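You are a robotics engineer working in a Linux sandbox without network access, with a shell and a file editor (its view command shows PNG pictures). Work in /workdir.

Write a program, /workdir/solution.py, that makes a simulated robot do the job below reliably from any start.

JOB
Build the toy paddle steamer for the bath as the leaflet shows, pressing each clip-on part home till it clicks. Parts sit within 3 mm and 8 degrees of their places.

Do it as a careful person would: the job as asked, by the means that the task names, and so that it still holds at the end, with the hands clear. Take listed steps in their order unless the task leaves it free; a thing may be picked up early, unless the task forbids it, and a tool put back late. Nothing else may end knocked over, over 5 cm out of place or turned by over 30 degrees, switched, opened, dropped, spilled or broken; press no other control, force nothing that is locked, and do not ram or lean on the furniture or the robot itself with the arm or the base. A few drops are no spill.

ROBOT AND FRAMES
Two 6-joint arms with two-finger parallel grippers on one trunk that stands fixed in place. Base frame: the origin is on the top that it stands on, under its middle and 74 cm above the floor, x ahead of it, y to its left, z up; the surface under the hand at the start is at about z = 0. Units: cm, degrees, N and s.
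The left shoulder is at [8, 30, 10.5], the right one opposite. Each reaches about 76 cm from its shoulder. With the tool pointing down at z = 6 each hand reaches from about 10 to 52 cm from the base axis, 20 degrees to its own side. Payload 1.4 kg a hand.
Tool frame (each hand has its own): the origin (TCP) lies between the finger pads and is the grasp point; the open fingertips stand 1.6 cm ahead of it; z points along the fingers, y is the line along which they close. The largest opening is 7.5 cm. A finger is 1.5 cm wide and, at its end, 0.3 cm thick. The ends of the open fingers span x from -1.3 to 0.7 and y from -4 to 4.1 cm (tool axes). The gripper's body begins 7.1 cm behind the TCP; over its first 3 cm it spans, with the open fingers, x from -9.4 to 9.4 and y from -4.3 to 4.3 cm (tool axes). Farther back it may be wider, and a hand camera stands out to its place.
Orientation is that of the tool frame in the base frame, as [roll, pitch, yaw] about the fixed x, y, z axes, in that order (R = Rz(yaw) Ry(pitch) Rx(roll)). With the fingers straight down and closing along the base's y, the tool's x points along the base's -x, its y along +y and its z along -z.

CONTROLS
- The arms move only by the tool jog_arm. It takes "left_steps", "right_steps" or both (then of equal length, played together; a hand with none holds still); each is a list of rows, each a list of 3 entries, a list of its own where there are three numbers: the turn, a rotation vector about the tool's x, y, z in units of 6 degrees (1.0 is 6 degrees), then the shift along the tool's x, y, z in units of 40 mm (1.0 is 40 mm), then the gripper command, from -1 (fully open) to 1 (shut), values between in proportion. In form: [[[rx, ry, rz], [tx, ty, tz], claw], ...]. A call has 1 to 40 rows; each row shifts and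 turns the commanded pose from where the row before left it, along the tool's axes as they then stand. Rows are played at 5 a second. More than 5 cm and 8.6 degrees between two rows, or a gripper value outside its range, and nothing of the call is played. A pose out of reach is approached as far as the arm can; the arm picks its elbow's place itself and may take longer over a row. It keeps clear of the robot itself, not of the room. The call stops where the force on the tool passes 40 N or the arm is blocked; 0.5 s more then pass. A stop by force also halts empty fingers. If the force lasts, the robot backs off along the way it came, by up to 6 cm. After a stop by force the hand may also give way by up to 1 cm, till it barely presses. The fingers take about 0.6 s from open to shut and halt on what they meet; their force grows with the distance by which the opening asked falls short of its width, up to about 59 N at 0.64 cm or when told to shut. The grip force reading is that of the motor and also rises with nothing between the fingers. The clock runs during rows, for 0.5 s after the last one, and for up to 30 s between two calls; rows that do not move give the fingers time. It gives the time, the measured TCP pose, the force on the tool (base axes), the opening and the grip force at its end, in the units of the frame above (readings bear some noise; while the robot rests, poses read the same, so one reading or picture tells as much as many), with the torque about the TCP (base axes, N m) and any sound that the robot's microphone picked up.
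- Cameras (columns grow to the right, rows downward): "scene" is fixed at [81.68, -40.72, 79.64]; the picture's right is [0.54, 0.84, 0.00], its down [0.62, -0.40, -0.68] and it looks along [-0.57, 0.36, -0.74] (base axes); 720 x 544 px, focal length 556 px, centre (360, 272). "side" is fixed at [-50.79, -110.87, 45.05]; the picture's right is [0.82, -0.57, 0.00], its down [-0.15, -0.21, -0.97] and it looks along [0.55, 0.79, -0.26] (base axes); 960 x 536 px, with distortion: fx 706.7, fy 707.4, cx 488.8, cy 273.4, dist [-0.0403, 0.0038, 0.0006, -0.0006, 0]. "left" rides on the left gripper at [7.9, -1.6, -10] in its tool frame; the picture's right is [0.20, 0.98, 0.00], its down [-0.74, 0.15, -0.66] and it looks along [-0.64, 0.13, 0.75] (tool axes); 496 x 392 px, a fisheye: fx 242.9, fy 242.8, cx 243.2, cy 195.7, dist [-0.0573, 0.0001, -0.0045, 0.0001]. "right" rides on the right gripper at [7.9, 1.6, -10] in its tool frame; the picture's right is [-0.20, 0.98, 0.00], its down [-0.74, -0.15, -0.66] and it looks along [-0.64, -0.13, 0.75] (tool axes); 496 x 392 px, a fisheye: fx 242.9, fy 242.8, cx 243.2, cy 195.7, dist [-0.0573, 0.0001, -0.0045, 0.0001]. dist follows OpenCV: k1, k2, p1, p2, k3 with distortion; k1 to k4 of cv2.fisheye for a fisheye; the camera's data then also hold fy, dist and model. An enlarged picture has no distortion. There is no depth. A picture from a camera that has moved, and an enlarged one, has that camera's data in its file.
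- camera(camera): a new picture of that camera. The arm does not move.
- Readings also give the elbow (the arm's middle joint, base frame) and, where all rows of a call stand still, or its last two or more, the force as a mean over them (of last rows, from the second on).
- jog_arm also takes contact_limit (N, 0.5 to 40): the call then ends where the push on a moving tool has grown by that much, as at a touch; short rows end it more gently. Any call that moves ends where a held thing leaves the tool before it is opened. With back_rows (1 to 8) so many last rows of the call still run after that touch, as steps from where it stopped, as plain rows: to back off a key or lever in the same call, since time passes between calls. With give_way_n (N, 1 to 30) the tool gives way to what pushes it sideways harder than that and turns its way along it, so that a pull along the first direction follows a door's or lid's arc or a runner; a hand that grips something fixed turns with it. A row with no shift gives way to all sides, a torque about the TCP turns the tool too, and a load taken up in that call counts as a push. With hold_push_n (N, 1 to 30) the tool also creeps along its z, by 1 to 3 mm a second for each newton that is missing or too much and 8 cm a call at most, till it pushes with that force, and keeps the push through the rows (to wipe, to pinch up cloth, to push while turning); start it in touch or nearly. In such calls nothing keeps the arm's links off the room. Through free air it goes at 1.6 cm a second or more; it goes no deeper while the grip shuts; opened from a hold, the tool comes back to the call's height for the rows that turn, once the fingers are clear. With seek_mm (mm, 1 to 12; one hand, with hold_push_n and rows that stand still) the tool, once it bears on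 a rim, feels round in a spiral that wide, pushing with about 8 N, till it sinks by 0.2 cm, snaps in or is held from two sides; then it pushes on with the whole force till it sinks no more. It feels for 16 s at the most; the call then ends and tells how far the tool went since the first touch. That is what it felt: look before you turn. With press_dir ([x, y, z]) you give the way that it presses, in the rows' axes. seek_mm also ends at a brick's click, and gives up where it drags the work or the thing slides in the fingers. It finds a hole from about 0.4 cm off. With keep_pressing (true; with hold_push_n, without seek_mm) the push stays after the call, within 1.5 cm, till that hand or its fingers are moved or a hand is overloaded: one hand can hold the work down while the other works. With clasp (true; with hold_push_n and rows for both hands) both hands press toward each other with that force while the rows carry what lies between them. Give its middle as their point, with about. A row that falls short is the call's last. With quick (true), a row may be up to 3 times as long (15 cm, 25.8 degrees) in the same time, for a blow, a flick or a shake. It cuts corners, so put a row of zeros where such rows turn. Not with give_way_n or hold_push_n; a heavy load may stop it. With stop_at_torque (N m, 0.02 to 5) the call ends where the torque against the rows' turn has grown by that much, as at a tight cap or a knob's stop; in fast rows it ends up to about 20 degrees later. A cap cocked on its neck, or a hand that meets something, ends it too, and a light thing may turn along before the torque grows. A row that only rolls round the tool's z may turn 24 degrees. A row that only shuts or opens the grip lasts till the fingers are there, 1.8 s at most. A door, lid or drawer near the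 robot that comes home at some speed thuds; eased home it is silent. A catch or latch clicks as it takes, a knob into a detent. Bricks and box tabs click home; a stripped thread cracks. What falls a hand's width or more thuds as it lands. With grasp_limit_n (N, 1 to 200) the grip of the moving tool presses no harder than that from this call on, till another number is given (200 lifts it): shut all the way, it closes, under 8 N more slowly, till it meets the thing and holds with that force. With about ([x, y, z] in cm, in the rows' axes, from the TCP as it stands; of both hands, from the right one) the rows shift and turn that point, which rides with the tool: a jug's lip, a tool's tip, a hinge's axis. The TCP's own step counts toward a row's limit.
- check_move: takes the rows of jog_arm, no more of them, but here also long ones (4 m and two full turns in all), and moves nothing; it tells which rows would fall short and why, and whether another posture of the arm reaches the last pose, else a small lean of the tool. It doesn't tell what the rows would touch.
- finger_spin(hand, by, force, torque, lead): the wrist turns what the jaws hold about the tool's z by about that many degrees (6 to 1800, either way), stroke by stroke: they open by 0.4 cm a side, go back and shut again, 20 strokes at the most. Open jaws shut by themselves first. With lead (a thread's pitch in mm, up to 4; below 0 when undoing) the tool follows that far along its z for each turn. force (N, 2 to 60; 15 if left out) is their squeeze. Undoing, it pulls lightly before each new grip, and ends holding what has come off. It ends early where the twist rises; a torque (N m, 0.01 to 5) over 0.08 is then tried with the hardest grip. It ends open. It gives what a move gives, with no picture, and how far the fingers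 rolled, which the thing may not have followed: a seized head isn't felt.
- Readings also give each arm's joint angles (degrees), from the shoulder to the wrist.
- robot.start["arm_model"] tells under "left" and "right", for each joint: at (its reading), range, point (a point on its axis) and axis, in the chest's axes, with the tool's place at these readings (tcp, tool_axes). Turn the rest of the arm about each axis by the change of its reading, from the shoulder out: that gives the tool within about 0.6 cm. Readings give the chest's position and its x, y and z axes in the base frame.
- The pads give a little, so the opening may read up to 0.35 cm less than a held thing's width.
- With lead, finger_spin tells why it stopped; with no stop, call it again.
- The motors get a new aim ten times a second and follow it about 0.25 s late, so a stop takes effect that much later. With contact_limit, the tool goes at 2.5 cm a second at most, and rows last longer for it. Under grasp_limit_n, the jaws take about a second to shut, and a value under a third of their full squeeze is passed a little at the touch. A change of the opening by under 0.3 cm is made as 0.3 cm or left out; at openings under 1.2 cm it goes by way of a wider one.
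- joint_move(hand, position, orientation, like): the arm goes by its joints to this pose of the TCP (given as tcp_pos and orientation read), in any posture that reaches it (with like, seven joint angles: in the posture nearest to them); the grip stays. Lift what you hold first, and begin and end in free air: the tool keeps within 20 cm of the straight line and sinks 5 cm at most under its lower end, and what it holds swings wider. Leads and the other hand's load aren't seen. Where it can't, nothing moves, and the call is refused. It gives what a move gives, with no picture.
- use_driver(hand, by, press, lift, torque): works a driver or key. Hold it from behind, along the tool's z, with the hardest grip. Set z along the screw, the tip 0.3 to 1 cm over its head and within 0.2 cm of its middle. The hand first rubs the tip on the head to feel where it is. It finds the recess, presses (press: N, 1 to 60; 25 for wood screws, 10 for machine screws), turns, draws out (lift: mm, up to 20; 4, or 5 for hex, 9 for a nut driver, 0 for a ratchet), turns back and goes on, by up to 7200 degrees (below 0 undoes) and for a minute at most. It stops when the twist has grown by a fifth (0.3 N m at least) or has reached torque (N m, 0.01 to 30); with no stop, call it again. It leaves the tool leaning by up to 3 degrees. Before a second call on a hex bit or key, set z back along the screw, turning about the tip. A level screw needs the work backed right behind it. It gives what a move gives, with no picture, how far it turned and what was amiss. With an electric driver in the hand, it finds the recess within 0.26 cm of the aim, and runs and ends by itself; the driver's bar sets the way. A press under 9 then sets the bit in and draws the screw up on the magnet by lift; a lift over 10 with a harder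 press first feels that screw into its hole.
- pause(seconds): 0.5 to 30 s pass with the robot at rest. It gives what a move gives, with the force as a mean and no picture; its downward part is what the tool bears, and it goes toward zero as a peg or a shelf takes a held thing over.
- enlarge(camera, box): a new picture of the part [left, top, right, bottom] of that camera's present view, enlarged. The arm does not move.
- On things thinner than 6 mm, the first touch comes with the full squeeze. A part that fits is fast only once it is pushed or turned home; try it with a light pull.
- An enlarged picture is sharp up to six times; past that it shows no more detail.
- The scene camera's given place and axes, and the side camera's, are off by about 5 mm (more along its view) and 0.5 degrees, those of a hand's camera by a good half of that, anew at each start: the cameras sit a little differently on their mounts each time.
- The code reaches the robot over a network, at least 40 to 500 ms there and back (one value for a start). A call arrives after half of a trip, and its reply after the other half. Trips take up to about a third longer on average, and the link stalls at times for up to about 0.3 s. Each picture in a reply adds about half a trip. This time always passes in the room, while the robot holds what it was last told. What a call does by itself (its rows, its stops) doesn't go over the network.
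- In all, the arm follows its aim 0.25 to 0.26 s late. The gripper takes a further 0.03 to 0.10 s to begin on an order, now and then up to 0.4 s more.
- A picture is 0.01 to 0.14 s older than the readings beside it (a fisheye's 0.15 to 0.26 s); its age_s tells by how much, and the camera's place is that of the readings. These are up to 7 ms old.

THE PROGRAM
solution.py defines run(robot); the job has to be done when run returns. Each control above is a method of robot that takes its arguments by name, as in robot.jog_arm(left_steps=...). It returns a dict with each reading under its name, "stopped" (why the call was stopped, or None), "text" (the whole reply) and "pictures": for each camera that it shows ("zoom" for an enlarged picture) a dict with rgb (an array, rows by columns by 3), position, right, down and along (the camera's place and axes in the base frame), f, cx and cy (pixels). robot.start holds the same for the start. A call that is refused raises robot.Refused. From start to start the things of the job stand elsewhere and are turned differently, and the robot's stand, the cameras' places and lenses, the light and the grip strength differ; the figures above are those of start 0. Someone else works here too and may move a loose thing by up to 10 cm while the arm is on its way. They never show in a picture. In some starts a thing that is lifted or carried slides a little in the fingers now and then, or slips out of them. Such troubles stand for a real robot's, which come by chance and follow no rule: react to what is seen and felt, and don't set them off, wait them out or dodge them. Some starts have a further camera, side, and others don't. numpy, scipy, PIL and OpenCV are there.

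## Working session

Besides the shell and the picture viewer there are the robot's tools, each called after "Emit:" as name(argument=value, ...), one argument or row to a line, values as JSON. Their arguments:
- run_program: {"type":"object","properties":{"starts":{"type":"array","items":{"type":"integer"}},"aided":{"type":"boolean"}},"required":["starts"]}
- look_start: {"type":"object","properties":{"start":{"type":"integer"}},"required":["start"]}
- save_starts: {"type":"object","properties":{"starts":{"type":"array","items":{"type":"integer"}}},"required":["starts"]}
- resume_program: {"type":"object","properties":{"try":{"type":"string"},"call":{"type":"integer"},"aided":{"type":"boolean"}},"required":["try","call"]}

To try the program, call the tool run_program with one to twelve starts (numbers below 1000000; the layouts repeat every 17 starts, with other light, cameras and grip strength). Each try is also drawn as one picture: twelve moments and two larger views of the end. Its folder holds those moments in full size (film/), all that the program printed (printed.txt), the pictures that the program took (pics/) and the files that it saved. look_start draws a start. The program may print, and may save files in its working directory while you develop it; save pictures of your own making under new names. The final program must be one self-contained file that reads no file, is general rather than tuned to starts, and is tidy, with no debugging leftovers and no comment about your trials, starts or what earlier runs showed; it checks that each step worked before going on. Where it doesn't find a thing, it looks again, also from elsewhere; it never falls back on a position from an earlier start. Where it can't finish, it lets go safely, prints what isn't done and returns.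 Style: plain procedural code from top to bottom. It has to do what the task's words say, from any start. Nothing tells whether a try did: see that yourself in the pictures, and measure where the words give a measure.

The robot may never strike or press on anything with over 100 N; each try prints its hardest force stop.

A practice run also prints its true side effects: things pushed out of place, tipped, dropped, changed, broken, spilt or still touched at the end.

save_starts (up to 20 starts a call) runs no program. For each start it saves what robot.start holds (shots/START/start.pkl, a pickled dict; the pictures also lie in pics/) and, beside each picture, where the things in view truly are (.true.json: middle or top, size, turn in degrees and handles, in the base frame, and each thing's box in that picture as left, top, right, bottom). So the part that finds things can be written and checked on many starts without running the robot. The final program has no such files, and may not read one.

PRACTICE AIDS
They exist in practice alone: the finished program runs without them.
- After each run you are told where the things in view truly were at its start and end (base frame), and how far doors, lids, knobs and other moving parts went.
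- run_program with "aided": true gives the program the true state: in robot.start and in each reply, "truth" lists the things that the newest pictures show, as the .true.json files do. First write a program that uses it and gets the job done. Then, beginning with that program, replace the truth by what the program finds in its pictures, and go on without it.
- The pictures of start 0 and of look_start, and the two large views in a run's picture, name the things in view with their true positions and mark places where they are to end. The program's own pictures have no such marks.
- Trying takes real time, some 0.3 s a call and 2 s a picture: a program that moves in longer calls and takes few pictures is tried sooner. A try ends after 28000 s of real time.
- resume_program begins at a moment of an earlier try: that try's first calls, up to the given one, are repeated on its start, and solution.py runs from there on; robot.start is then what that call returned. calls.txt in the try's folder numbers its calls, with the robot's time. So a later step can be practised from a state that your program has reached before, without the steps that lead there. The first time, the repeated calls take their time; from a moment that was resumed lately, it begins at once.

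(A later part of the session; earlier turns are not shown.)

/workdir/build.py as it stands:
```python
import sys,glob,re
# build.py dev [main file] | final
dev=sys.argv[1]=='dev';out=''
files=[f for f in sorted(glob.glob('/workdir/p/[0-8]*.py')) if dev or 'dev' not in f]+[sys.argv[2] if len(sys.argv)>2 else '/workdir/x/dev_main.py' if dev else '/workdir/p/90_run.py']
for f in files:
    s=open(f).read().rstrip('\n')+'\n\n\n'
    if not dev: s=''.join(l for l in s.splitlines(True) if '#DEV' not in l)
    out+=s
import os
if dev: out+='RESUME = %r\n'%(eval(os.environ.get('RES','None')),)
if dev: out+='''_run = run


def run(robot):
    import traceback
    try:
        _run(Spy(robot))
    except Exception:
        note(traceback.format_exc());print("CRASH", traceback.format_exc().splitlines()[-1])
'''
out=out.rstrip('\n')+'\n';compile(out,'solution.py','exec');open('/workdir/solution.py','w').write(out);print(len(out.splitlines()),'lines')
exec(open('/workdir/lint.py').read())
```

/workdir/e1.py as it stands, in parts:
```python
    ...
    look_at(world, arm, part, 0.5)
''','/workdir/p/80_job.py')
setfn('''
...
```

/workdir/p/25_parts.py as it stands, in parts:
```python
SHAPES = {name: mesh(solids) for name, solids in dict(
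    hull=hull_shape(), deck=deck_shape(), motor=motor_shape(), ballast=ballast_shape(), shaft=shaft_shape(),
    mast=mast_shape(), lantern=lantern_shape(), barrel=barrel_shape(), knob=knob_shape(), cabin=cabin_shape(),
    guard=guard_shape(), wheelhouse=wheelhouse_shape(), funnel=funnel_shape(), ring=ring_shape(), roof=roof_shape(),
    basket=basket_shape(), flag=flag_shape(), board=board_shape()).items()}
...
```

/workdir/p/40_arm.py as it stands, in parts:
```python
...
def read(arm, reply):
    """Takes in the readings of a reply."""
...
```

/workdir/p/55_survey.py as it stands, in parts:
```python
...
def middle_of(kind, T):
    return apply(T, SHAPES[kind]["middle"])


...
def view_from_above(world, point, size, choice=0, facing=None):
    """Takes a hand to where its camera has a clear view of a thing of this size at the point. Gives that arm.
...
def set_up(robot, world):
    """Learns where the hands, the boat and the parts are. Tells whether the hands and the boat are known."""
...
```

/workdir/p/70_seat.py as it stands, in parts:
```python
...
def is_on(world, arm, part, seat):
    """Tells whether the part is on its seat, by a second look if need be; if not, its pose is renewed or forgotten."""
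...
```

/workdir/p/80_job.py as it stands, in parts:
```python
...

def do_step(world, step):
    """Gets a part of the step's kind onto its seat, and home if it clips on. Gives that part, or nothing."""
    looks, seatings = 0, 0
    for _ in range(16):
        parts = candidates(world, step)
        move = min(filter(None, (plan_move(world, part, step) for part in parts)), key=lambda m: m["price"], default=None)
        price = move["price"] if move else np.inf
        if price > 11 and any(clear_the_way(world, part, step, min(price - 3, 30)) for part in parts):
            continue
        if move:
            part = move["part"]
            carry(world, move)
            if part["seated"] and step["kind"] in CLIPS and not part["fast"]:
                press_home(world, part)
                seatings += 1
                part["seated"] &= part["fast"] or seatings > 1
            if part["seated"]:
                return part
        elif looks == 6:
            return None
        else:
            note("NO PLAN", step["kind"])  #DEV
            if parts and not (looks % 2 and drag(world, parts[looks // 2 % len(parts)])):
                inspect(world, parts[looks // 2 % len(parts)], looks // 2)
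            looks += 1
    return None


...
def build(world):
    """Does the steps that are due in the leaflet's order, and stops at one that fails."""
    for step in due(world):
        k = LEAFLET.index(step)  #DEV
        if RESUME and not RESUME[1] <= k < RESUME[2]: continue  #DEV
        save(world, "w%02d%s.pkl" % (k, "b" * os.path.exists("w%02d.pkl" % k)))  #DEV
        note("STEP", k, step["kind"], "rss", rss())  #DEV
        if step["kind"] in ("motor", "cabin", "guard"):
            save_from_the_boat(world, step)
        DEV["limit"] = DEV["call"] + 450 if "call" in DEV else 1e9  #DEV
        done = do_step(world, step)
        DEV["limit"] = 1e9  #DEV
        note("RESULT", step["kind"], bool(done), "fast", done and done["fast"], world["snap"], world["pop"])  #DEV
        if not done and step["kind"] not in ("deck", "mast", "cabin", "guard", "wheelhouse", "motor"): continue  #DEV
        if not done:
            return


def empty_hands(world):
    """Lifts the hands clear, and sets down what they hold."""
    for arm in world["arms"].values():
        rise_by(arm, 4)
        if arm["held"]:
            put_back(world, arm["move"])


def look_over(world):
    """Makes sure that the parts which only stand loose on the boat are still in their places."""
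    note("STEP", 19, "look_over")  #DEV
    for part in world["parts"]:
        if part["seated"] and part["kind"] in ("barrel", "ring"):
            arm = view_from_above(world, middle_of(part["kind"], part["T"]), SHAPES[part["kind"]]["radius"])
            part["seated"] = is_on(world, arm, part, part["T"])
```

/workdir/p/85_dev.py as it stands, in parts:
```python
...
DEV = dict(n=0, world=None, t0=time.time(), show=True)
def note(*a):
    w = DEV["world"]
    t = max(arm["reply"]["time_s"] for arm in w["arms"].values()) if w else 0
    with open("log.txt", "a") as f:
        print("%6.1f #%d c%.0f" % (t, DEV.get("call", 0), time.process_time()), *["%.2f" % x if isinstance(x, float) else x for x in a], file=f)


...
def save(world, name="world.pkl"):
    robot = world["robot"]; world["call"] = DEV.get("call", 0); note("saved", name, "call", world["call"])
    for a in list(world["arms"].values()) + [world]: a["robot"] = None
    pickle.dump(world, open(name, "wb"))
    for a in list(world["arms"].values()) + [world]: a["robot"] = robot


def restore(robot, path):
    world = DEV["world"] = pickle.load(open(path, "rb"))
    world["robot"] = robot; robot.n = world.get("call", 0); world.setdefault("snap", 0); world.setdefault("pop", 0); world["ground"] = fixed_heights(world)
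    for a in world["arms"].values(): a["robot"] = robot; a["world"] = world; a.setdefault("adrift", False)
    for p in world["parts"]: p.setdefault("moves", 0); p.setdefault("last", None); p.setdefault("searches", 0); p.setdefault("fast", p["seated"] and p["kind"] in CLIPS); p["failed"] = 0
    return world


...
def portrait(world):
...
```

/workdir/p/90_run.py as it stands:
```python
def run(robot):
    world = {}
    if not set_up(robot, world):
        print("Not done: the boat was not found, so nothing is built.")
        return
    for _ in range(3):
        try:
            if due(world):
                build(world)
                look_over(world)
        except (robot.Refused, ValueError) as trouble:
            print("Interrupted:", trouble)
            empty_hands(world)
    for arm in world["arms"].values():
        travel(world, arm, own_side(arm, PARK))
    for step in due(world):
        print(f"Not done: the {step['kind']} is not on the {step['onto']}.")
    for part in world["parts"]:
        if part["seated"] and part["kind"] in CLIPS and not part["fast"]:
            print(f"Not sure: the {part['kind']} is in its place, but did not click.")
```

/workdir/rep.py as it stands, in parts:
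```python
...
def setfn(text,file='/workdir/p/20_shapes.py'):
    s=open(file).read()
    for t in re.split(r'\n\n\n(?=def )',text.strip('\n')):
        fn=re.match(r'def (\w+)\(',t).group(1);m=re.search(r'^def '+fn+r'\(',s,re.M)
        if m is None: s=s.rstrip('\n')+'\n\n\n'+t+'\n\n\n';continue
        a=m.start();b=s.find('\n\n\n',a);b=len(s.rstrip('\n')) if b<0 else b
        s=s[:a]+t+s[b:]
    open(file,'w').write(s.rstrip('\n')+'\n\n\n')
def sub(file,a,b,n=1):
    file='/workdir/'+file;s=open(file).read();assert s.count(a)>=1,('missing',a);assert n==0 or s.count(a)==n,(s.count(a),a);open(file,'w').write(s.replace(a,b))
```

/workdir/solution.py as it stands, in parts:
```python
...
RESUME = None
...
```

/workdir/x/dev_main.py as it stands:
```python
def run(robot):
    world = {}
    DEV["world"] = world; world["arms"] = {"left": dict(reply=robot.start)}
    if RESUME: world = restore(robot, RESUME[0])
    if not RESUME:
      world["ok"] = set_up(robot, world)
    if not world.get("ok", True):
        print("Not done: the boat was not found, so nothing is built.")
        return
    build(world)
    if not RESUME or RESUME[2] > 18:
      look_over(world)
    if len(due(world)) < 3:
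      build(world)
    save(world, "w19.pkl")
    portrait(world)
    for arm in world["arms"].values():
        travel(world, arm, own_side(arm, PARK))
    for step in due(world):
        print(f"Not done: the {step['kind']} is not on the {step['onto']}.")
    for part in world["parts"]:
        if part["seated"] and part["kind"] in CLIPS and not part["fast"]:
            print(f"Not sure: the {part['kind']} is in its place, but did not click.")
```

```bash
cd /workdir && cat > /tmp/e.py <<'E'
import sys; sys.path.insert(0,'/workdir')
from rep import *
setfn('''def look_over(world):
    """Tells whether the parts that only stand loose in or on the boat, and can be seen, are still in their places."""
    note("STEP", 19, "look_over")  #DEV
    seated = [part for part in world["parts"] if part["seated"]]
    kinds = ("barrel", "ring") if any(part["kind"] == "deck" for part in seated) else ("motor", "ballast", "shaft")
    for part in seated:
        if part["kind"] in kinds:
            arm = view_from_above(world, middle_of(part["kind"], part["T"]), SHAPES[part["kind"]]["radius"])
            part["seated"] = is_on(world, arm, part, part["T"])
    return all(part["seated"] for part in seated)''','/workdir/p/80_job.py')
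s=open('/workdir/p/80_job.py').read()
a=s.index('def look_over'); fn=s[a:].rstrip('\n')+'\n\n\n'; s=s[:a]
s=s.replace('def do_step',fn+'def do_step')
s=s.replace('''            if part["seated"]:
                return part
''','''            if part["seated"]:
                return part
            if step["kind"] == "deck" and move["last"] and not look_over(world):
                return None
''')
s=''.join(l for l in s.splitlines(True) if 'if not done and step["kind"] not in' not in l)
s=s.replace('DEV["call"] + 450','DEV["call"] + 600')
open('/workdir/p/80_job.py','w').write(s)
sub('p/90_run.py','''    world = {}
    if not set_up(robot, world):
''','''    world = {}
    DEV["world"] = world; world["arms"] = {"left": dict(reply=robot.start)}  #DEV
    if RESUME: world = restore(robot, RESUME[0])  #DEV
    if RESUME: globals()["set_up"] = lambda *a: True  #DEV
    if not set_up(robot, world):
''')
sub('p/90_run.py','''            empty_hands(world)
    for arm''','''            import traceback; note(traceback.format_exc())  #DEV
            empty_hands(world)
        if RESUME: break  #DEV
    save(world, "w19.pkl"); portrait(world)  #DEV
    for arm''')
sub('build.py',"'/workdir/x/dev_main.py' if dev else '/workdir/p/90_run.py'","'/workdir/p/90_run.py'")
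E
python /tmp/e.py; python build.py final; cat lint.py; cat p/50_look.py
```

```text
2736 lines
# undefined global names / unused top-level names in solution.py
import ast,builtins,symtable,re
s=open('/workdir/solution.py').read();top=symtable.symtable(s,'s','exec')
G={x.get_name() for x in top.get_symbols() if x.is_assigned() or x.is_imported() or x.is_namespace()}|set(dir(builtins))
def walk(t):
    for x in t.get_symbols():
        if x.is_global() and x.is_referenced() and x.get_name() not in G: print('UNDEFINED',x.get_name(),'in',t.get_name())
    for c in t.get_children(): walk(c)
walk(top)
u=[n for n in G-set(dir(builtins)) if len(re.findall(r'\b'+n+r'\b',s))<2 and n!='run'];u and print('unused',u)
# ---------------------------------------------------------------- looking, and learning where the hands truly are

PICTURE_AGE = 0.3


def jaws(arm):
    """The shapes and poses of the two fingers, the palm and what the hand holds."""
    T = tool(arm)
    held = [(SHAPES[arm["held"]["kind"]], T @ arm["held"]["grip"])] if arm["held"] else []
    return [(finger, T @ shift(0, side * arm["gap"] / 2, 0)) for side, finger in FINGERS.items()] + [(PALM, T)] + held


def bodies(world, without=None):
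    """The shapes and poses of the parts whose places are known."""
    return [(SHAPES[part["kind"]], part["T"]) for part in world["parts"] if part["T"] is not None and part is not without]


def hiding(world, arm, landmarks):
    """All that may hide the landmarks."""
    return jaws(arm) + [body for body in bodies(world) if not any(body[1] is T for _, T in landmarks)]


def camera(arm):
    return tool(arm) @ mount(arm)


def hand_view(arm, point, radius):
    """An enlarged picture of the hand's camera that shows radius cm round the point."""
    lens, X = arm["lens"], apply(inv(camera(arm)), point)
    size, off = np.array(lens["rgb"].shape[1::-1]), np.arctan2(norm(X[:2]), X[2])
    half = np.clip(lens["f"] * np.arctan(radius / norm(X)), 41, size.min() / 2 - 10)
    middle = [lens["cx"], lens["cy"]] + lens["f"] * off * (1 + lens["dist"][0] * off ** 2) * unit(X[:2])
    middle = np.clip(middle, half + 1, size - half - 1)
    time.sleep(PICTURE_AGE * arm.pop("moved", False))
    reply = arm["robot"].enlarge(camera=arm["hand"], box=[int(v) for v in np.r_[middle - half, middle + half]])
    DEV["rgb"] = reply["pictures"]["zoom"]["rgb"]  #DEV
    return make_view(reply["pictures"]["zoom"], camera(arm))


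def find_mount(arm):
    """Fits the open fingers to the picture. Gives the fit's support, and how far the camera is off its given place."""
    view, T = hand_view(arm, apply(tool(arm), [-1, 0, -1]), 8), tool(arm)
    pieces, palm = [(finger, inv(T) @ M) for finger, M in jaws(arm)[:2]], jaws(arm)[2:]
    starts = [shift(*deeper * unit(T[:3, 3] - view["T"][:3, 3])) @ T for deeper in np.linspace(-1.6, 1.6, 9)]
    starts += [shift(*slide(view, [(finger, S @ M) for finger, M in pieces], palm, 0.9)) @ S for S in starts]
    best = max((fit([view], pieces, S, spread(0.001, 0.4), 0.15, palm, np.zeros(3), T, rounds=4) for S in starts),
               key=lambda result: result["support"])
    note("mount", arm["hand"], best["support"], (inv(T) @ best["T"])[:3, 3])  #DEV
    show("mount", view, [(f, best["T"] @ M) for f, M in pieces])  #DEV
    return best["support"], -(inv(T) @ best["T"])[:3, 3]


def camera_shift(arm, errors, reference, local):
    """How the camera that these errors give lies off a reference pose, and how that changes with each error."""
    def off(e):
        return difference(frames_of(arm, errors=e)[6] @ mount(arm, e), reference, local)

    here = off(errors)
    return here, np.array([off(errors + 1e-5 * step) - here for step in np.eye(24)]).T / 1e-5


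def locate(world, arm, view, landmarks, point, starts=(HERE,)):
    """Corrects the arm's errors and the view's pose by fitting landmarks near the point. Tells whether they fitted."""
    before, local = arm["errors"], apply(inv(view["T"]), point)
    floor = np.linalg.inv(spread(0.04, 0.015))
    H = camera_shift(arm, before, view["T"], local)[1]
    expected = H @ arm["doubt"] @ H.T + floor
    prior, reach = np.linalg.inv(expected), min(2 * np.sqrt(np.trace(expected[3:, 3:])), 1.2)
    others, result = hiding(world, arm, landmarks), dict(support=-1)
    keep("locate", view, others, marks=[([k for k in SHAPES if SHAPES[k] is s][0], T) for s, T in landmarks], point=point, prior=prior, reach=reach) if DEV.get("keep_locate") else 0  #DEV
    for wide in (reach, 0.5 * reach, 2 * reach):
        for start in starts if result["support"] < 0.68 else ():
            T = fit([view], landmarks, start, prior, wide, others, point, HERE, 400, 2 + (wide > 0.4))["T"]
            result = max(result, fit([view], landmarks, T, prior, 0.1, others, point, HERE, 700, 1),
                         key=lambda r: r["support"])
    d = difference(result["T"], HERE, point)
    note("locate", arm["hand"], "reach %.2f support %.2f n %d" % (reach, result["support"], result["points"]),  #DEV
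         np.degrees(d[:3]), d[3:], "chi %.1f" % (d @ prior @ d))  #DEV
    show("locate", view, [(s, result["T"] @ T) for s, T in landmarks], others)  #DEV
    if result["support"] < 0.48 or result["points"] < 60 or d @ prior @ d > (80 if arm["located"] else 40):
        return False
    view["T"] = inv(result["T"]) @ view["T"]
    for _ in range(3):
        off, H = camera_shift(arm, arm["errors"], view["T"], local)
        expected = H @ arm["doubt"] @ H.T + floor
        gain = arm["doubt"] @ H.T @ np.linalg.inv(expected)
        arm["errors"] = before + gain @ (H @ (arm["errors"] - before) - off)
    learnt = expected - np.linalg.inv(np.linalg.inv(expected) + result["data"])
    arm["doubt"] = arm["doubt"] - gain @ learnt @ gain.T
    return True


def at_height(view, uv, z):
    """The points at this height that the pixels show."""
    ray = rays(view, uv) @ view["T"][:3, :3].T
    return view["T"][:3, 3] + ray * (z - view["T"][2, 3]) / np.minimum(ray[..., 2:], -1e-3)


def gaze(arm, point, distance, lean, sway=0, roll=0, aside=0):
    """The posture at which the camera looks at the point from this far, or by some degrees past the fingers."""
    outward = np.degrees(np.arctan2(*(point - arm["shoulder"][:3, 3])[1::-1]))
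    R = rz(outward) @ ry(90 - lean) @ rz(sway) @ rx(roll) @ TOOL[:3, :3]
    return posture(arm, pose(R, point - R @ apply(mount(arm), rx(aside) @ [0, 0, distance])))


def all_pixels(view):
    return np.moveaxis(np.indices(view["size"][::-1])[::-1], 0, -1)


def shown(view, kind, T, others):
    """The share of a part that is in the picture and not hidden by the others."""
    X = apply(inv(view["T"]) @ T, skin(kind)[:100])
    return (in_picture(view, pixels(view, X)) & (cast(view, others, pixels(view, X))[0] > X[:, 2])).mean()


def spot_hull(arm):
    """Looks for the hull from where the hand is. Gives the view and the hull's pose in it, if it is found."""
    view = hand_view(arm, apply(camera(arm), [0, 0, 30]), 40)
    X = at_height(view, all_pixels(view), 3)
    blue = likeness(view["image"], "blue") * (np.abs(X[..., :2] - (40, 0)) < (22, 45)).all(-1)
    point = X[np.unravel_index(cv2.GaussianBlur(blue, (0, 0), 20).argmax(), blue.shape)]
    view = hand_view(arm, point, 22)
    result = search(view, "hull", point, 9, lambda R: R[:, 2, 2] > 0.94, jaws(arm), depth=4)
    note("hull", result["score"], result["support"])  #DEV
    show("hull", view, [(SHAPES["hull"], result["T"])], jaws(arm))  #DEV
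    return view, result["T"] if result["support"] > 0.62 and shown(view, "hull", result["T"], jaws(arm)) > 0.75 else None


def boat_marks(world, without=None):
    """The boat as far as it is built, but for the paddle shaft, which may have turned."""
    return [(SHAPES[part["kind"]], part["T"]) for part in world["parts"]
            if part["seated"] and part is not without and part["kind"] != "shaft"]


def landmarks_of(world):
    """The board and the boat."""
    return boat_marks(world) + [(SHAPES["board"], world["boat"])]


def first_bearings(world, arm):
    """Takes the hand's bearings from the hull, wherever that is seen. Tells whether it was.

    What the left hand sees settles where the boat is taken to be.
    """
    view, T = spot_hull(arm)
    if T is None:
        return False
    if arm["hand"] == "left":
        world["boat"] = pose(turn_between(T[:3, 2], UP) @ T[:3, :3], np.r_[T[:2, 3], BOARD_TOP])
        world["parts"] = [dict(kind="hull", T=world["boat"].copy(), seated=True)]
        world["ground"] = fixed_heights(world)
    eye, thought, seen = view["T"][:3, 3], world["boat"][:3, 3], T[:3, 3]
    swung = nudge(HERE, np.r_[rotvec(turn_between(unit(thought - eye), unit(seen - eye))), 0, 0, 0], eye)
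    starts = T @ inv(world["boat"]), swung, shift(*seen - apply(swung, thought)) @ swung, shift(*seen - thought)
    return locate(world, arm, view, landmarks_of(world), thought, starts)


def more_bearings(world, arm):
    """Learns the arm's errors by looking at the boat in several postures. Tells whether they agree."""
    middle, good, bad = apply(world["boat"], [0, 0, 2]), 0, 0
    for looks in ((33, 14, 0, 0), (30, 16, 20, 60), (30, 18, -20, -60), (32, 24, 0, 0), (32, 14, -20, 25), (32, 14, 20, -25)):
        q = gaze(arm, middle, *looks)
        if good < 4 and bad < good + 2 and travel(world, arm, q):
            fitted = locate(world, arm, hand_view(arm, middle, 18), landmarks_of(world), middle)
            good, bad = good + fitted, bad + (not fitted)
    note("errors", np.degrees(arm["errors"][:9]), arm["errors"][9:12], np.degrees(arm["errors"][18:21]), arm["errors"][21:])  #DEV
    return good > max(bad, 1)


def calibrate(world, arm):
    """Learns where the arm's camera sits, where the boat is, and the arm's errors. Tells whether that worked."""
    mounts = [(0.4, np.zeros(3))]
    postures = [own_side(arm, [-base, -20, 5, pitch, 0, roll]) for base, pitch, roll in
                ((35, 65, 0), (50, 65, 0), (22, 70, 0), (35, 75, 35), (45, 55, -30), (60, 75, 0), (10, 75, 0))]
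    for q in postures:
        if max(support for support, _ in mounts) < 0.6:
            jog(arm, [q], WIDEST)
            mounts.append(find_mount(arm))
    for q in postures:
        if not arm["located"]:
            arm.update(errors=np.r_[np.zeros(21), max(mounts, key=lambda found: found[0])[1]], doubt=np.diag(DOUBT ** 2))
            jog(arm, [q], WIDEST)
            arm["located"] = first_bearings(world, arm) and more_bearings(world, arm)
    return arm["located"]
```

```bash
cd /workdir && awk 'length>120' solution.py | wc -l; awk 'length>125' solution.py | cut -c1-170; grep -n "#" solution.py | grep -v "# ------" | cut -c1-160; cat p/30_fit.py
```

```text
30
    for looks in ((33, 14, 0, 0), (30, 16, 20, 60), (30, 18, -20, -60), (32, 24, 0, 0), (32, 14, -20, 25), (32, 14, 20, -25)):
        if part["seated"] and norm((middle_of(part["kind"], part["T"]) - point)[:2]) < SHAPES[part["kind"]]["radius"] + reach:
            options.append([0.1 * norm(to_eye) + slant + 2 * max(1.5 - clearance(field, line, 0), 0), unit(to_eye), arm, each])
    """Fits a part that is expected at T; if need be, also further afield and turned by up to turn. Gives the fit, or nothing."""
        if (part is not without and norm(apply(part["T"], skin(kind)[:200]) - point).min() < SHAPES[without["kind"]]["radius"] + 3
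        off, sight = apply(T, part["taken"]) - middle_of(kind, result["T"]), unit(middle_of(kind, expected) - view["T"][:3, 3])
        results = [fit([view], [(shape, HERE)], T, spread((0.7, 0.7, 5), 0.5), 0.3, others, count=500, rounds=4) for T in turned]
        if (k or entry > 1.5) and move["last"] and world["snap"] == snaps and sunk(off, entry + 0.5) and not sunk(off, within):
359:# A finger in the tool's frame, with its pad at y = 0: z, then its back and front in x and its inside and outside in y.
381:# The leaflet's steps in their order: the part, what takes it, its seat in the boat's frame,
382:# and how far above the seat it comes free.
602:# hue, its tolerance and the least saturation of each coloured material
802:# A posture holds the angles of the base, shoulder and elbow and of the wrist's pitch, sway and roll.
811:# The errors of an arm's readings: joint offsets, the shoulder's pose, a part that passes as the arm moves on,
812:# and the pose of the camera's mount about the fingertips. Turns are in radians.
1347:# The colour by which each part is noticed, and the least area of it in cm2; large parts come first.
1527:# Postures of the left arm for looking over the table; the right arm's are their mirror images.
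1678:# Where a part may be pinched: the point, the turn about z of the closing line from y, and the width there.
1697:# Where a lying part may also be pinched between its top and its foot: the point and the width there.
1701:# Points of the finger's pad in the tool's x and z, and how far each lies from the pad's edge.
1807:# The directions in a part's frame that point up when it lies on its side.
2038:# The joints' stiffness in N cm for each radian, and turns that take up the play of those that a descent leaves alone.
2273:# The parts that clip on: the height of their tops, and the opening of the fingertips that press on them.
2278:# The most that the wrist is asked to bear, in N cm, and how far the arm bends unread, in cm for each N.
# ---------------------------------------------------------------- fitting shapes to pictures

OPPONENT = np.array([[0.577, 0.577, 0.577], [1.06, -1.06, 0], [0.61, 0.61, -1.22]], np.float32)


def make_view(picture, camera=None):
    """A pinhole picture, ready for fitting, with its camera's pose."""
    if camera is None:
        camera = given_camera(picture)
    rgb = cv2.GaussianBlur(picture["rgb"].astype(np.float32), (0, 0), 0.7)
    return dict(T=camera, f=picture["f"], c=np.array([picture["cx"], picture["cy"]]) - 0.5, image=rgb @ OPPONENT.T,
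                size=np.array(rgb.shape[1::-1]))


def given_camera(picture):
    u, _, vt = np.linalg.svd(np.array([picture["right"], picture["down"], picture["along"]]).T)
    return pose(u @ vt, picture["position"])


def pixels(view, X):
    """Where points in the camera's frame fall in the picture."""
    return view["f"] * X[..., :2] / np.maximum(X[..., 2:], 0.3) + view["c"]


def project(view, points):
    return pixels(view, apply(inv(view["T"]), points))


def rays(view, uv):
    uv = np.asarray(uv, float)
    return np.concatenate([(uv - view["c"]) / view["f"], np.ones(uv.shape[:-1] + (1,))], -1)


def in_picture(view, uv, margin=2):
    return ((uv > margin) & (uv < view["size"] - 1 - margin)).all(-1)


def cast(view, bodies, uv):
    """The depth, colour and normal of what the bodies (mesh, pose) show at the pixels uv."""
    n = len(uv)
    depth, colour, normal = np.full(n, 1e3), np.full(n, -1), np.zeros((n, 3))
    to_camera, ray = inv(view["T"]), rays(view, uv)
    for shape, T in bodies if n else ():
        M = to_camera @ T
        centre = apply(M, shape["middle"])
        near = np.flatnonzero(norm(np.cross(unit(ray), centre)) < shape["radius"])
        if not len(near) or centre[2] < -shape["radius"]:
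            continue
        X, N = apply(M, shape["V"]), shape["N"] @ M[:3, :3].T
        offset = (N * X[shape["F"][:, 0]]).sum(1)
        faces = np.flatnonzero((offset < 0) & (X[shape["F"], 2].max(1) > 0.3))
        corners = X[shape["F"][faces]]
        flat = pixels(view, corners)
        cut = corners[:, :, 2].min(1, keepdims=True) < 0.3
        low = np.where(cut, -1e6, flat.min(1)).astype(np.float32)
        high = np.where(cut, 1e6, flat.max(1)).astype(np.float32)
        u, v = uv[near].astype(np.float32).T[:, :, None]
        i, j = np.nonzero((u >= low[:, 0]) & (u <= high[:, 0]) & (v >= low[:, 1]) & (v <= high[:, 1]))
        i = near[i]
        hit = (np.einsum("nkc,nc->nk", np.cross(corners, corners[:, [1, 2, 0]])[j], ray[i]) <= 0).all(1)
        i, j = i[hit], faces[j[hit]]
        z = offset[j] / np.minimum((N[j] * ray[i]).sum(1), -1e-12)
        np.minimum.at(depth, i, z)
        first = z <= depth[i]
        colour[i[first]], normal[i[first]] = shape["C"][j[first]], N[j[first]]
    return depth, colour, normal


def edge_points(view, bodies, others, count):
    """About count points on the visible edges of the bodies, which the others may hide."""
    to_camera, ends, names = inv(view["T"]), [], []
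    for k, (shape, T) in enumerate(bodies):
        M = to_camera @ T
        facing = (shape["N"] * (shape["V"][shape["F"][:, 0]] - inv(M)[:3, 3])).sum(1) < 0
        a, b = facing[shape["EF"]].T
        chosen = np.flatnonzero((a != b) | (a & shape["sharp"]))
        ends.append(apply(M, shape["V"][shape["E"][chosen]]))
        names.append(np.c_[np.full(len(chosen), k), chosen])
    ends, names = np.vstack(ends), np.vstack(names)
    length = norm(ends[:, 1] - ends[:, 0])
    step = view["f"] * length / np.maximum(ends[:, :, 2].mean(1), 5.0)
    total = np.r_[0, np.cumsum(step)]
    at = np.arange(1.0, total[-1], 2.0)
    e = np.searchsorted(total, at) - 1
    t = (at - total[e]) / step[e]
    X = ends[e, 0] + t[:, None] * (ends[e, 1] - ends[e, 0])
    seen = np.flatnonzero(in_picture(view, pixels(view, X)) & (X[:, 2] > 2))
    seen = seen[np.unique(np.linspace(0, len(seen) - 1, min(len(seen), int(1.5 * count))).astype(int))]
    e, t, X = e[seen], t[seen], X[seen]
    uv = pixels(view, X)
    along = pixels(view, X + 0.01 * unit(ends[e, 1] - ends[e, 0])) - uv
    across = unit(along)[:, ::-1] * [1, -1]
    sides = cast(view, list(bodies) + list(others), np.vstack([uv - 0.04 * across, uv + 0.04 * across]))
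    depth, colour, normal = (s.reshape((2, len(uv)) + s.shape[1:]) for s in sides)
    outline = (np.abs(depth[0] - depth[1]) > 0.1) | (colour[0] != colour[1])
    keep = ((np.abs(depth.min(0) - X[:, 2]) < 0.04) & (outline | ((normal[0] * normal[1]).sum(1) < 0.94))
            & (norm(along) * X[:, 2] > 0.002 * view["f"]))
    return dict(X=apply(view["T"], X[keep]), uv=uv[keep], across=across[keep], colour=colour.T[keep],
                behind=(depth > X[:, 2] + 0.1).T[keep], border=(colour[0] != colour[1])[keep], name=names[e[keep]],
                t=t[keep])


def sample(image, uv):
    uv = uv.astype(np.float32)
    return cv2.remap(image, uv[..., 0], uv[..., 1], cv2.INTER_LINEAR, borderMode=cv2.BORDER_REPLICATE)


def edge_peaks(view, points, reach):
    """The steps in colour on a line across each edge point: their offsets in pixels and their strengths, 0 to 1."""
    offsets = np.arange(-reach - 2, reach + 3)
    line = points["uv"][:, None] + offsets[:, None] * points["across"][:, None]
    along = 1.5 * points["across"][:, None, ::-1] * [1, -1]
    profile = sum(sample(view["image"], line + k * along) for k in (-1, 0, 1)) / 3
    slope = norm(profile[:, 2:] - profile[:, :-2]) / 2
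    a, b, c = slope[:, :-2], slope[:, 1:-1], slope[:, 2:]
    contrast = b / (0.012 * profile[:, 2:-2, 0] + 1.5)
    strength = np.where((b > a) & (b >= c) & in_picture(view, line[:, 2:-2]), contrast ** 2 / (contrast ** 2 + 4), 0)
    strength *= 0.25 + 0.75 * b / (b.max(1, keepdims=True) + 1e-6)
    where = offsets[2:-2] + 0.5 * (a - c) / np.minimum(a - 2 * b + c, -1e-6)
    best = np.argsort(-strength, 1)[:, :4]
    return np.take_along_axis(where, best, 1), np.take_along_axis(strength, best, 1)


def sensitivity(view, points, pivot):
    """How far each edge point moves across its edge, in pixels, for a turn about the pivot and a shift."""
    X, n = apply(inv(view["T"]), points["X"]), points["across"]
    g = (view["f"] / X[:, 2:] * np.c_[n, -(n * X[:, :2]).sum(1) / X[:, 2]]) @ view["T"][:3, :3].T
    return np.c_[np.cross(points["X"] - pivot, g), g]


def spread(turn, move):
    """The information matrix of a pose known to within these degrees and cm."""
    return np.diag(np.r_[np.radians(np.broadcast_to(turn, 3)), np.broadcast_to(move, 3)] ** -2.0)


def match(J, where, strength, d, sigma):
    """Soft pairing of model edges with steps in the picture: the weight and the aim of each edge point."""
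    w = strength * np.exp(-0.5 * ((where - (J @ d)[:, None]) / sigma[:, None]) ** 2)
    total = w.sum(1)
    return total / (total + 0.12), (w * where).sum(1) / (total + 1e-12)


def fit(views, pieces, T, prior, reach, others=(), pivot=None, mean=None, count=300, rounds=3):
    """Fits a body of pieces (mesh, pose in the body) to the views, from T on, searching reach cm round its edges.

    The prior is the information matrix of the pose mean (else T), taken about the body's point pivot.
    """
    pivot = apply(pieces[0][1], pieces[0][0]["middle"]) if pivot is None else pivot
    mean = T if mean is None else mean
    result = dict(T=T, support=0.0, points=0, data=0 * prior, each=[0.0] * len(views))
    for k in range(rounds):
        centre, rows = apply(T, pivot), []
        for i, view in enumerate(views):
            points = edge_points(view, [(shape, T @ M) for shape, M in pieces], others, count)
            if len(points["uv"]) >= 8:
                scale = view["f"] / np.median(apply(inv(view["T"]), points["X"])[:, 2])
                px = int(np.clip(reach * scale / 2.5 ** k, 3, 40))
                rows.append((sensitivity(view, points, centre), *edge_peaks(view, points, px),
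                             np.full(len(points["uv"]), px), np.full(len(points["uv"]), i), points["border"]))
        if not rows:
            break
        J, where, strength, px, index, border = (np.concatenate(column) for column in zip(*rows))
        off, d = difference(T, mean, pivot), np.zeros(6)
        for share in (0.6, 0.45, 0.33, 0.25, 0.18, 0.13, 0.1):
            sigma = np.maximum(share * px, 0.8)
            w, aim = match(J, where, strength, d, sigma)
            JW = J.T * (w / sigma ** 2)
            information = JW @ J + prior
            d = np.linalg.solve(information, JW @ aim - prior @ off)
        T = nudge(T, d, centre)
        w = match(J, where, strength, d, np.full(len(J), 0.8))[0]
        worth = np.where(border, 1.0, 0.4)
        result = dict(T=T, support=w @ worth / worth.sum(), points=len(w), data=JW @ J,
                      each=[(w * worth)[index == i].sum() / (worth[index == i].sum() + 1e-9)
                            for i in range(len(views))])
    return result


def slide(view, bodies, others, reach, count=150):
    """The shift across the line of sight, of reach cm at most, that lays the bodies' edges best on the picture's."""
    points = edge_points(view, bodies, others, count)
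    if len(points["uv"]) < 8:
        return np.zeros(3)
    scale = view["f"] / np.median(apply(inv(view["T"]), points["X"])[:, 2])
    k = min(1.0, 12 / (reach * scale))
    gx, gy = edge_field(cv2.resize(view["image"], None, fx=k, fy=k, interpolation=cv2.INTER_AREA))
    grid = np.stack(np.meshgrid(*[np.arange(-12, 13) * reach * scale * k / 12] * 2), -1).reshape(-1, 2)
    uv = ((points["uv"] + 0.5) * k - 0.5)[:, None] + grid
    double = (points["across"] @ [1, 1j]) ** 2
    score = np.maximum(sample(gx, uv) * double.real[:, None] + sample(gy, uv) * double.imag[:, None], 0).mean(0)
    best = np.argmax(score * (1 - 0.15 * (norm(grid) / (reach * scale * k)) ** 2))
    return view["T"][:3, :2] @ grid[best] / (k * scale)


def edge_field(image):
    """The picture's edges as vectors at twice their normals' angle, up to 1 long."""
    dx, dy = cv2.Sobel(image, -1, 1, 0, scale=0.125), cv2.Sobel(image, -1, 0, 1, scale=0.125)
    xx, yy, xy = (dx * dx).sum(2), (dy * dy).sum(2), (dx * dy).sum(2)
    scale = xx + yy + (0.025 * image[:, :, 0] + 2.5) ** 2
    return (xx - yy) / scale, 2 * xy / scale
```

```bash
cd /workdir && cat p/35_search.py; sed -n 1,108p p/10_mesh.py; sed -n 1,60p p/20_shapes.py
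```

```text
# ---------------------------------------------------------------- finding parts in pictures

# hue, its tolerance and the least saturation of each coloured material
HUES = dict(blue=(218, 16, 0.35), green=(132, 24, 0.25), red=(359, 11, 0.4), tan=(39, 11, 0.27), cream=(50, 14, 0.22),
            brown=(20, 10, 0.33), yellow=(48, 9, 0.5), teal=(180, 17, 0.35), orange=(25, 9, 0.55),
            purple=(275, 24, 0.2), wood=(30, 10, 0.27))


def rise(x, middle, width):
    return 0.5 + 0.5 * np.tanh((x - middle) / width)


def likeness(image, colour):
    """How much each pixel looks like the material, 0 to 1."""
    rgb = np.clip(image @ np.linalg.inv(OPPONENT).T, 0, 255).reshape(-1, image.shape[-2], 3)
    hue, saturation, value = np.moveaxis(cv2.cvtColor(rgb, cv2.COLOR_RGB2HSV).reshape(image.shape), -1, 0)
    saturation = saturation * value / (value + 8)
    if colour in HUES:
        middle, width, least = HUES[colour]
        return rise(-np.abs((hue - middle + 180) % 360 - 180), -width, 0.4 * width) * rise(saturation, least, 0.07)
    if colour in ("black", "glass", "none", "hand"):
        return rise(-value, -75, 25) * rise(-saturation * value, -30, 12)
    return rise(-saturation, -0.3, 0.07) * rise(value, 110 if colour == "white" else 35, 40 if colour == "white" else 15)


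def looking(direction):
    """Camera axes with z along the direction."""
    return turn_between([0, 0, 1], unit(direction))


def aimed(view, point, scale, half):
    """The view turned toward a point, at scale pixels per cm there and half pixels to each side."""
    to = point - view["T"][:3, 3]
    T = pose(view["T"][:3, :3] @ looking(to @ view["T"][:3, :3]), view["T"][:3, 3])
    new = dict(T=T, f=scale * norm(to), c=np.array([half, half], float), size=np.array([2 * half + 1] * 2))
    over = int(np.clip(np.ceil(view["f"] / new["f"]), 1, 4))
    fine = (np.arange((2 * half + 1) * over) + 0.5) / over - 0.5
    uv = pixels(view, rays(new, np.stack(np.meshgrid(fine, fine), -1)) @ (view["T"][:3, :3].T @ T[:3, :3]).T)
    new["image"] = cv2.resize(sample(view["image"], uv), tuple(new["size"]), interpolation=cv2.INTER_AREA)
    return new


def body_points(view, bodies, others, count):
    """A grid of pixels on the bodies, with the colour that each should show."""
    corners = np.vstack([project(view, apply(T, shape["V"])) for shape, T in bodies])
    low, high = np.maximum(corners.min(0), 0), np.minimum(corners.max(0), view["size"] - 1)
    if (high <= low).any():
        return np.zeros((0, 2)), np.zeros(0, int)
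    step = np.sqrt(np.prod(high - low) / count)
    uv = np.stack(np.meshgrid(*[np.arange(a + 0.43 * step, b, step) for a, b in zip(low, high)]), -1).reshape(-1, 2)
    depth, colour, _ = cast(view, bodies, uv)
    keep = (colour >= 0) & (depth <= cast(view, others, uv)[0])
    return uv[keep], colour[keep]


def beyond(points, distance):
    """Pixels just outside the outline, with the colour just inside it."""
    outline = points["behind"].any(1) & points["border"]
    side = points["behind"][outline, 1].astype(int)
    uv = points["uv"][outline] + distance * (2 * side[:, None] - 1) * points["across"][outline]
    return uv, points["colour"][outline][np.arange(len(side)), 1 - side]


TEMPLATE_RADIUS = 18
TEMPLATES = {}


def templates(kind):
    """The part's edges and colours as seen from all round: (axes, pixels, edge angles, colours, weights) each."""
    if kind not in TEMPLATES:
        shape, TEMPLATES[kind] = SHAPES[kind], []
        k = np.arange(160) + 0.5
        z, a = 1 - k / 80, k * 2.39996
        directions = np.c_[np.sqrt(1 - z * z) * np.cos(a), np.sqrt(1 - z * z) * np.sin(a), z]
        if kind in ROUND:
            directions = np.array([ry(a)[:, 2] for a in range(5, 180, 10)])
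        elif kind == "shaft":
            directions = np.array([rx(a)[:, 2] for a in range(-85, 5, 10)])
        for direction in directions:
            axes, far = looking(direction), 40.0
            view = dict(T=pose(axes, shape["middle"] - far * direction), f=4 * TEMPLATE_RADIUS * far / shape["radius"],
                        c=np.array([200.0, 200.0]), size=np.array([401, 401]))
            edges = edge_points(view, [(shape, HERE)], (), 120)
            groups = [(edges["uv"], np.angle(edges["across"] @ [1, 1j]), np.where(edges["border"], 1, 0.4), 48, 0.6)]
            for (uv, colour), count, weight in ((body_points(view, [(shape, HERE)], (), 120), 24, 0.3),
                                                (beyond(edges, 10), 16, -0.15)):
                groups.append((uv, colour, np.ones(len(uv)), count, weight))
            chosen = []
            for uv, what, worth, count, weight in groups:
                pick = np.linspace(0, len(uv) - 1, count).astype(int)
                chosen.append(((uv[pick] - 200) / 4 @ [1, 1j], what[pick], weight * worth[pick] / worth[pick].sum()))
            at, what, weight = zip(*chosen)
            TEMPLATES[kind].append((axes, np.concatenate(at), what[0], np.concatenate(what[1:]), np.concatenate(weight)))
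    return TEMPLATES[kind]


def guesses(view, kind, point, radius, allowed, number):
    """The poses within radius of the point that match the picture best, coarsely."""
    shape = SHAPES[kind]
    scale = TEMPLATE_RADIUS / shape["radius"]
    reach = int(np.ceil(radius * scale / 2)) * 2
    half = reach + TEMPLATE_RADIUS + 6
    small = aimed(view, point, scale, half)
    gx, gy = edge_field(small["image"])
    maps = [cv2.GaussianBlur(cv2.dilate(np.maximum(gx * np.cos(a) + gy * np.sin(a), 0), np.ones((2, 2))), (0, 0), 0.8)
            for a in np.arange(12) * np.pi / 6]
    colours = np.unique(shape["C"])
    maps = np.array(maps + [likeness(small["image"], COLOURS[c]) for c in colours], np.float32)
    side = 2 * half + 1
    grid = np.stack(np.meshgrid(*[np.arange(-reach, reach + 1, 2)] * 2), -1).reshape(-1, 2)
    grid = grid[norm(grid) <= reach + 1]
    offsets, found = (grid[:, 1] + half) * side + grid[:, 0] + half, []
    spins = np.arange(0, 360, 12)
    turns = np.array([small["T"][:3, :3] @ rz(a) for a in spins])
    for axes, at, angles, colour, weight in templates(kind):
        R = turns @ axes.T
        use = np.flatnonzero(allowed(R) & (R[:, 2, 2] > (0.3 if kind == "deck" else -1.1)))
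        if len(use):
            a = np.radians(spins[use])[:, None]
            xy = at * np.exp(1j * a)
            channel = np.c_[np.round((angles + a) * 12 / np.pi).astype(int) % 12,
                            np.tile(12 + np.searchsorted(colours, colour), (len(use), 1))]
            index = (channel * side + np.round(xy.imag).astype(int)) * side + np.round(xy.real).astype(int)
            score = weight.astype(np.float32) @ maps.ravel()[index[:, :, None] + offsets]
            found += zip(score.max(1), R[use], grid[score.argmax(1)])
    chosen = []
    for score, R, uv in sorted(found, key=lambda f: -f[0])[:40 * number]:
        middle = apply(small["T"], rays(small, uv + half) * norm(point - small["T"][:3, 3]))
        T = pose(R, middle - R @ shape["middle"])
        if len(chosen) < number and not any(alike(kind, T, other, 0.3 * shape["radius"], 22) for other in chosen):
            chosen.append(T)
    return chosen


def symmetries(kind):
    """The turns about a part's middle that leave its look as it is; round parts may also spin freely."""
    half_turns = [rz(0), rz(180)]
    if kind == "ballast":
        return [rz(a) @ rx(b) for a in range(0, 360, 90) for b in (0, 180)]
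    if kind == "shaft":
        return [R @ ry(a) for R in half_turns for a in range(0, 360, 30)]
    if kind in ("ring", "barrel"):
        return [rx(0), rx(180)]
    return half_turns if kind in ("motor", "knob", "guard", "wheelhouse") else half_turns[:1]


SYMMETRIES = {kind: np.array(symmetries(kind), float) for kind in SHAPES}


def nearest_twin(kind, T, other):
    """Of the poses that look like T, the one that is turned most like the other."""
    options = T[:3, :3] @ SYMMETRIES[kind]
    if kind in ROUND:
        R = options[np.argmax(options[:, :, 2] @ other[:3, 2])]
        R = turn_between(other[:3, 2], R[:, 2]) @ other[:3, :3]
    else:
        R = options[np.argmax((options * other[:3, :3]).sum((1, 2)))]
    return pose(R, apply(T, SHAPES[kind]["middle"]) - R @ SHAPES[kind]["middle"])


def alike(kind, A, B, move, turn):
    middle = SHAPES[kind]["middle"]
    return (norm(apply(A, middle) - apply(B, middle)) < move
            and angle(nearest_twin(kind, A, B)[:3, :3] @ B[:3, :3].T) < turn)


def colour_match(view, shape, T, others):
    """The share of the part's pixels that have its colour, less a little for that colour just outside it."""
    def share(uv, colour):
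        inside = in_picture(view, uv, 0)
        if inside.sum() < 4:
            return 0.0
        seen, colour = sample(view["image"], uv[inside][None]), colour[inside]
        return sum(likeness(seen[:, colour == c], COLOURS[c]).sum() for c in np.unique(colour)) / len(colour)

    distance = 0.2 * view["f"] / norm(apply(T, shape["middle"]) - view["T"][:3, 3])
    outside = beyond(edge_points(view, [(shape, T)], others, 60), distance)
    return share(*body_points(view, [(shape, T)], others, 150)), share(*outside)


def search(view, kind, point, radius, allowed, others=(), depth=1.0, number=8):
    """The best fit of a part within radius of the point, whose distance from the camera is known to within depth."""
    shape, found = SHAPES[kind], []
    sight = looking(point - view["T"][:3, 3])
    prior = spread(25, 1)
    prior[3:, 3:] = sight @ np.diag(np.array([1.0, 1.0, depth]) ** -2.0) @ sight.T
    for T in guesses(view, kind, point, radius, allowed, number):
        result = fit([view], [(shape, HERE)], T, prior, 0.25 * shape["radius"], others, count=100, rounds=2)
        found.append((result["support"], result["T"], T))
    best = []
    for _, T, mean in sorted(found, key=lambda f: -f[0])[:(number + 1) // 2]:
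        result = fit([view], [(shape, HERE)], T, prior, 0.12 * shape["radius"], others, mean=mean, count=200)
        inside, outside = colour_match(view, shape, result["T"], others)
        plain = kind in ("ballast", "cabin", "mast")
        result["colour"] = inside
        result["score"] = result["support"] * (0.4 + 0.6 * inside) * (1 if plain else 1 - 0.4 * outside)
        best.append(result)
    return max(best, key=lambda r: r["score"], default=dict(score=0.0, support=0.0, points=0, T=None))


# ---------------------------------------------------------------- meshes

COLOURS = ("none", "blue", "green", "steel", "white", "red", "tan", "black", "cream", "brown", "yellow", "teal",
           "orange", "purple", "glass", "wood", "mat", "hand")


def lathe(profile, colours, n=28):
    """A solid of revolution; the profile (radius, height) runs up its outside."""
    a = np.arange(n) * 2 * np.pi / n
    colours = [colours] * len(profile) if isinstance(colours, str) else colours
    V, rings, F, C = [], [], [], []
    for k, (r, z) in enumerate(profile):
        if k and profile[k] == profile[0]:
            rings.append(rings[0])
        elif r == 0:
            rings.append([len(V)] * n)
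            V.append((0, 0, z))
        else:
            rings.append(list(range(len(V), len(V) + n)))
            V.extend(zip(1.004 * r * np.cos(a), 1.004 * r * np.sin(a), [z] * n))
    for low, high, colour in zip(rings, rings[1:], colours):
        for i in range(n):
            for f in ((low[i - 1], low[i], high[i]), (low[i - 1], high[i], high[i - 1])):
                if len(set(f)) == 3:
                    F.append(f)
                    C.append(COLOURS.index(colour))
    return np.array(V, float), np.array(F), np.array(C)


def convex(points, colour):
    V = np.array(points, float)
    hull = ConvexHull(V)
    F = hull.simplices.copy()
    flipped = (np.cross(V[F[:, 1]] - V[F[:, 0]], V[F[:, 2]] - V[F[:, 0]]) * hull.equations[:, :3]).sum(1) < 0
    F[flipped] = F[flipped, ::-1]
    return V, F, np.full(len(F), COLOURS.index(colour))


def prism(outline, z0, z1, colour):
    return convex([(x, y, z) for z in (z0, z1) for x, y in outline], colour)


def slab(outline, y0, y1, colour):
    return convex([(x, y, z) for y in (y0, y1) for x, z in outline], colour)


def box(x0, x1, y0, y1, z0, z1, colour, bevel=0):
    arcs = unit([(u, v, 5 - u - v) for u in range(6) for v in range(6 - u)]) if bevel else np.ones((1, 3))
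    corners = [(x + i * bevel * u, y + j * bevel * v, z + k * bevel * w)
               for x, i in ((x0, 1), (x1, -1)) for y, j in ((y0, 1), (y1, -1)) for z, k in ((z0, 1), (z1, -1))
               for u, v, w in 1 - arcs]
    return convex(corners, colour)


def pin(x, y, r, z0, z1, colour, chamfer=0.08):
    return put(lathe([(0, z0), (r, z0), (r, z1 - chamfer), (r - chamfer, z1), (0, z1)], colour, 20), shift(x, y, 0))


def patch(outline, colour):
    """A flat mark that faces up; its outline runs counter-clockwise."""
    n = len(outline)
    return (np.array([(x, y, 0.003) for x, y in outline]), np.array([(0, i, i + 1) for i in range(1, n - 1)]),
            np.full(n - 2, COLOURS.index(colour)))


def spot(r, colour):
    return patch([(r * np.cos(a), r * np.sin(a)) for a in np.arange(20) * np.pi / 10], colour)


def oblong(w, h, colour):
    return patch([(-w / 2, -h / 2), (w / 2, -h / 2), (w / 2, h / 2), (-w / 2, h / 2)], colour)


def put(solid, T):
    return apply(T, solid[0]), solid[1], solid[2]


def twice(*solids):
    """The solids and their copies turned half round z."""
    return [put(s, pose(rz(a))) for s in solids for a in (0, 180)]


def mirrored(*solids):
    """The solids and their mirror images across y = 0."""
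    return list(solids) + [(V * [1, -1, 1], F[:, ::-1], C) for V, F, C in solids]


def mesh(solids):
    """Joins solids and lists their edges, each with the faces on its two sides."""
    starts = np.cumsum([0] + [len(s[0]) for s in solids])
    V = np.vstack([s[0] for s in solids])
    F = np.vstack([s[1] + k for s, k in zip(solids, starts)])
    C = np.concatenate([s[2] for s in solids])
    cross = np.cross(V[F[:, 1]] - V[F[:, 0]], V[F[:, 2]] - V[F[:, 0]])
    N = unit(cross)
    sides = {}
    for k, (a, b, c) in enumerate(F.tolist()):
        for edge in ((a, b), (b, c), (c, a)):
            sides.setdefault((min(edge), max(edge)), []).append(k)
    E, EF = np.array(list(sides)), np.array([(f[0], f[-1]) for f in sides.values()])
    bend = (N[EF[:, 0]] * N[EF[:, 1]]).sum(1)
    sharp = (bend < 0.94) | (C[EF[:, 0]] != C[EF[:, 1]]) | (EF[:, 0] == EF[:, 1])
    keep = sharp | (bend < 0.9999)
    middle = (V.min(0) + V.max(0)) / 2
    return dict(V=V, F=F, C=C, N=N, area=norm(cross) / 2, E=E[keep], EF=EF[keep], sharp=sharp[keep],
                middle=middle, radius=norm(V - middle).max())


# ---------------------------------------------------------------- the shapes, each with its foot at z = 0

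STERN = [(-12.8, 0), (-12.51, 2.19), (-11.3, 3.71), (-9.53, 4.3)]
BOW = [(13.09, 0), (11.5, 1.89), (9.0, 3.49), (6.11, 4.3)]


def both_sides(outline):
    return outline + [(x, -y) for x, y in outline if y]


def socket(x, a, b):
    ends, sides = box(a, a + 0.22, -b - 0.22, b + 0.22, 0.4, 1.12, "blue"), box(-a, a, b, b + 0.22, 0.4, 1.12, "blue")
    return [put(s, shift(x, 0, 0)) for s in twice(ends, sides)]


def hull_shape():
    top, aft, fore, beam, inner, slot, half = 3.96, STERN[-1][0], BOW[-1][0], 4.31, 3.9, -0.5, 0.36
    solids = [prism(both_sides(end), 0, top, "blue") for end in (STERN, BOW)]
    solids += [box(aft, fore, -inner, inner, 0, 0.4, "blue")]
    solids += mirrored(box(slot - half, slot + half, inner, beam, 0, 2.75, "blue"), *[
        slab([(end, 0), (slot + s * half, 0), (slot + s * half, top - 0.35), (slot + s * 0.55, top), (end, top)],
             inner, beam, "blue") for end, s in ((aft, -1), (fore, 1))])
    solids += [pin(x, 0, 0.29, top, top + 1.59, "blue") for x in (-10.9, 9.5)]
    return solids + socket(-6.9, 1.755, 1.555) + socket(3.5, 1.45, 1.45)


def deck_shape():
    top = 0.4
    solids = [prism(both_sides(STERN + BOW), 0, top, "tan")]
    for x in (-4.4, 3.4):
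        solids += mirrored(box(x - 0.79, x + 0.79, 4.2, 6.59, 0.04, top, "tan"),
                           pin(x, 5.5, 0.245, top, top + 0.69, "tan", 0.06))
    block = [(0.4 + i * (4.18 - u), j * (1.965 - v)) for i in (1, -1) for j in (1, -1)
             for u, v in ((0, 0.3), (0.03, 0.17), (0.1, 0.08), (0.18, 0.03), (0.3, 0))]
    solids += [prism(block, top, 1.56, "tan"),
               put(lathe([(1.17, top), (1.17, 0.9), (1.0, 0.9), (1.0, top)], "tan"), shift(6.98, 0, 0))]
    return solids + [put(spot(r, "none"), shift(x, 0, top)) for x, r in ((-10.9, 0.34), (-6.9, 0.43), (9.5, 0.34))]


def motor_shape():
    return [box(-1.6, 1.6, -1.4, 1.4, 0, 3.2, "green", 0.13), pin(0, 0, 0.25, 3.2, 5.4, "steel", 0.12)]


def ballast_shape():
    return [box(-1.29, 1.29, -1.29, 1.29, 0, 2.385, "steel")]


def shaft_shape():
    """The paddle shaft lies along y, with its axis at z = 0."""
    r, half, axle, inside, outside = 0.85, 3.74, 0.3, 4.8, 6.19
    tube = lathe([(axle, -inside), (axle, -half), (r - 0.08, -half), (r, 0.08 - half), (r, half - 0.08),
                  (r - 0.08, half), (axle, half), (axle, inside)], "white")
    disc = lathe([(0, inside), (0.4, inside), (0.4, 5.29), (1.9, 5.29), (1.9, 5.7), (0.4, 5.7), (0.4, outside),
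                  (0, outside)], "red", 24)
    blades = [put(box(-2.59, 2.59, inside, outside, -0.1, 0.1, "red"), pose(ry(a))) for a in range(0, 180, 30)]
    return [put(tube, pose(rx(-90)))] + mirrored(put(disc, pose(rx(-90))), *blades)


def mast_shape():
    return [lathe([(0, 1.5), (0.3, 1.5), (0.3, 0), (0.745, 0), (0.745, 1.99), (0.595, 2.45), (0.595, 5.5), (0.345, 5.5),
```

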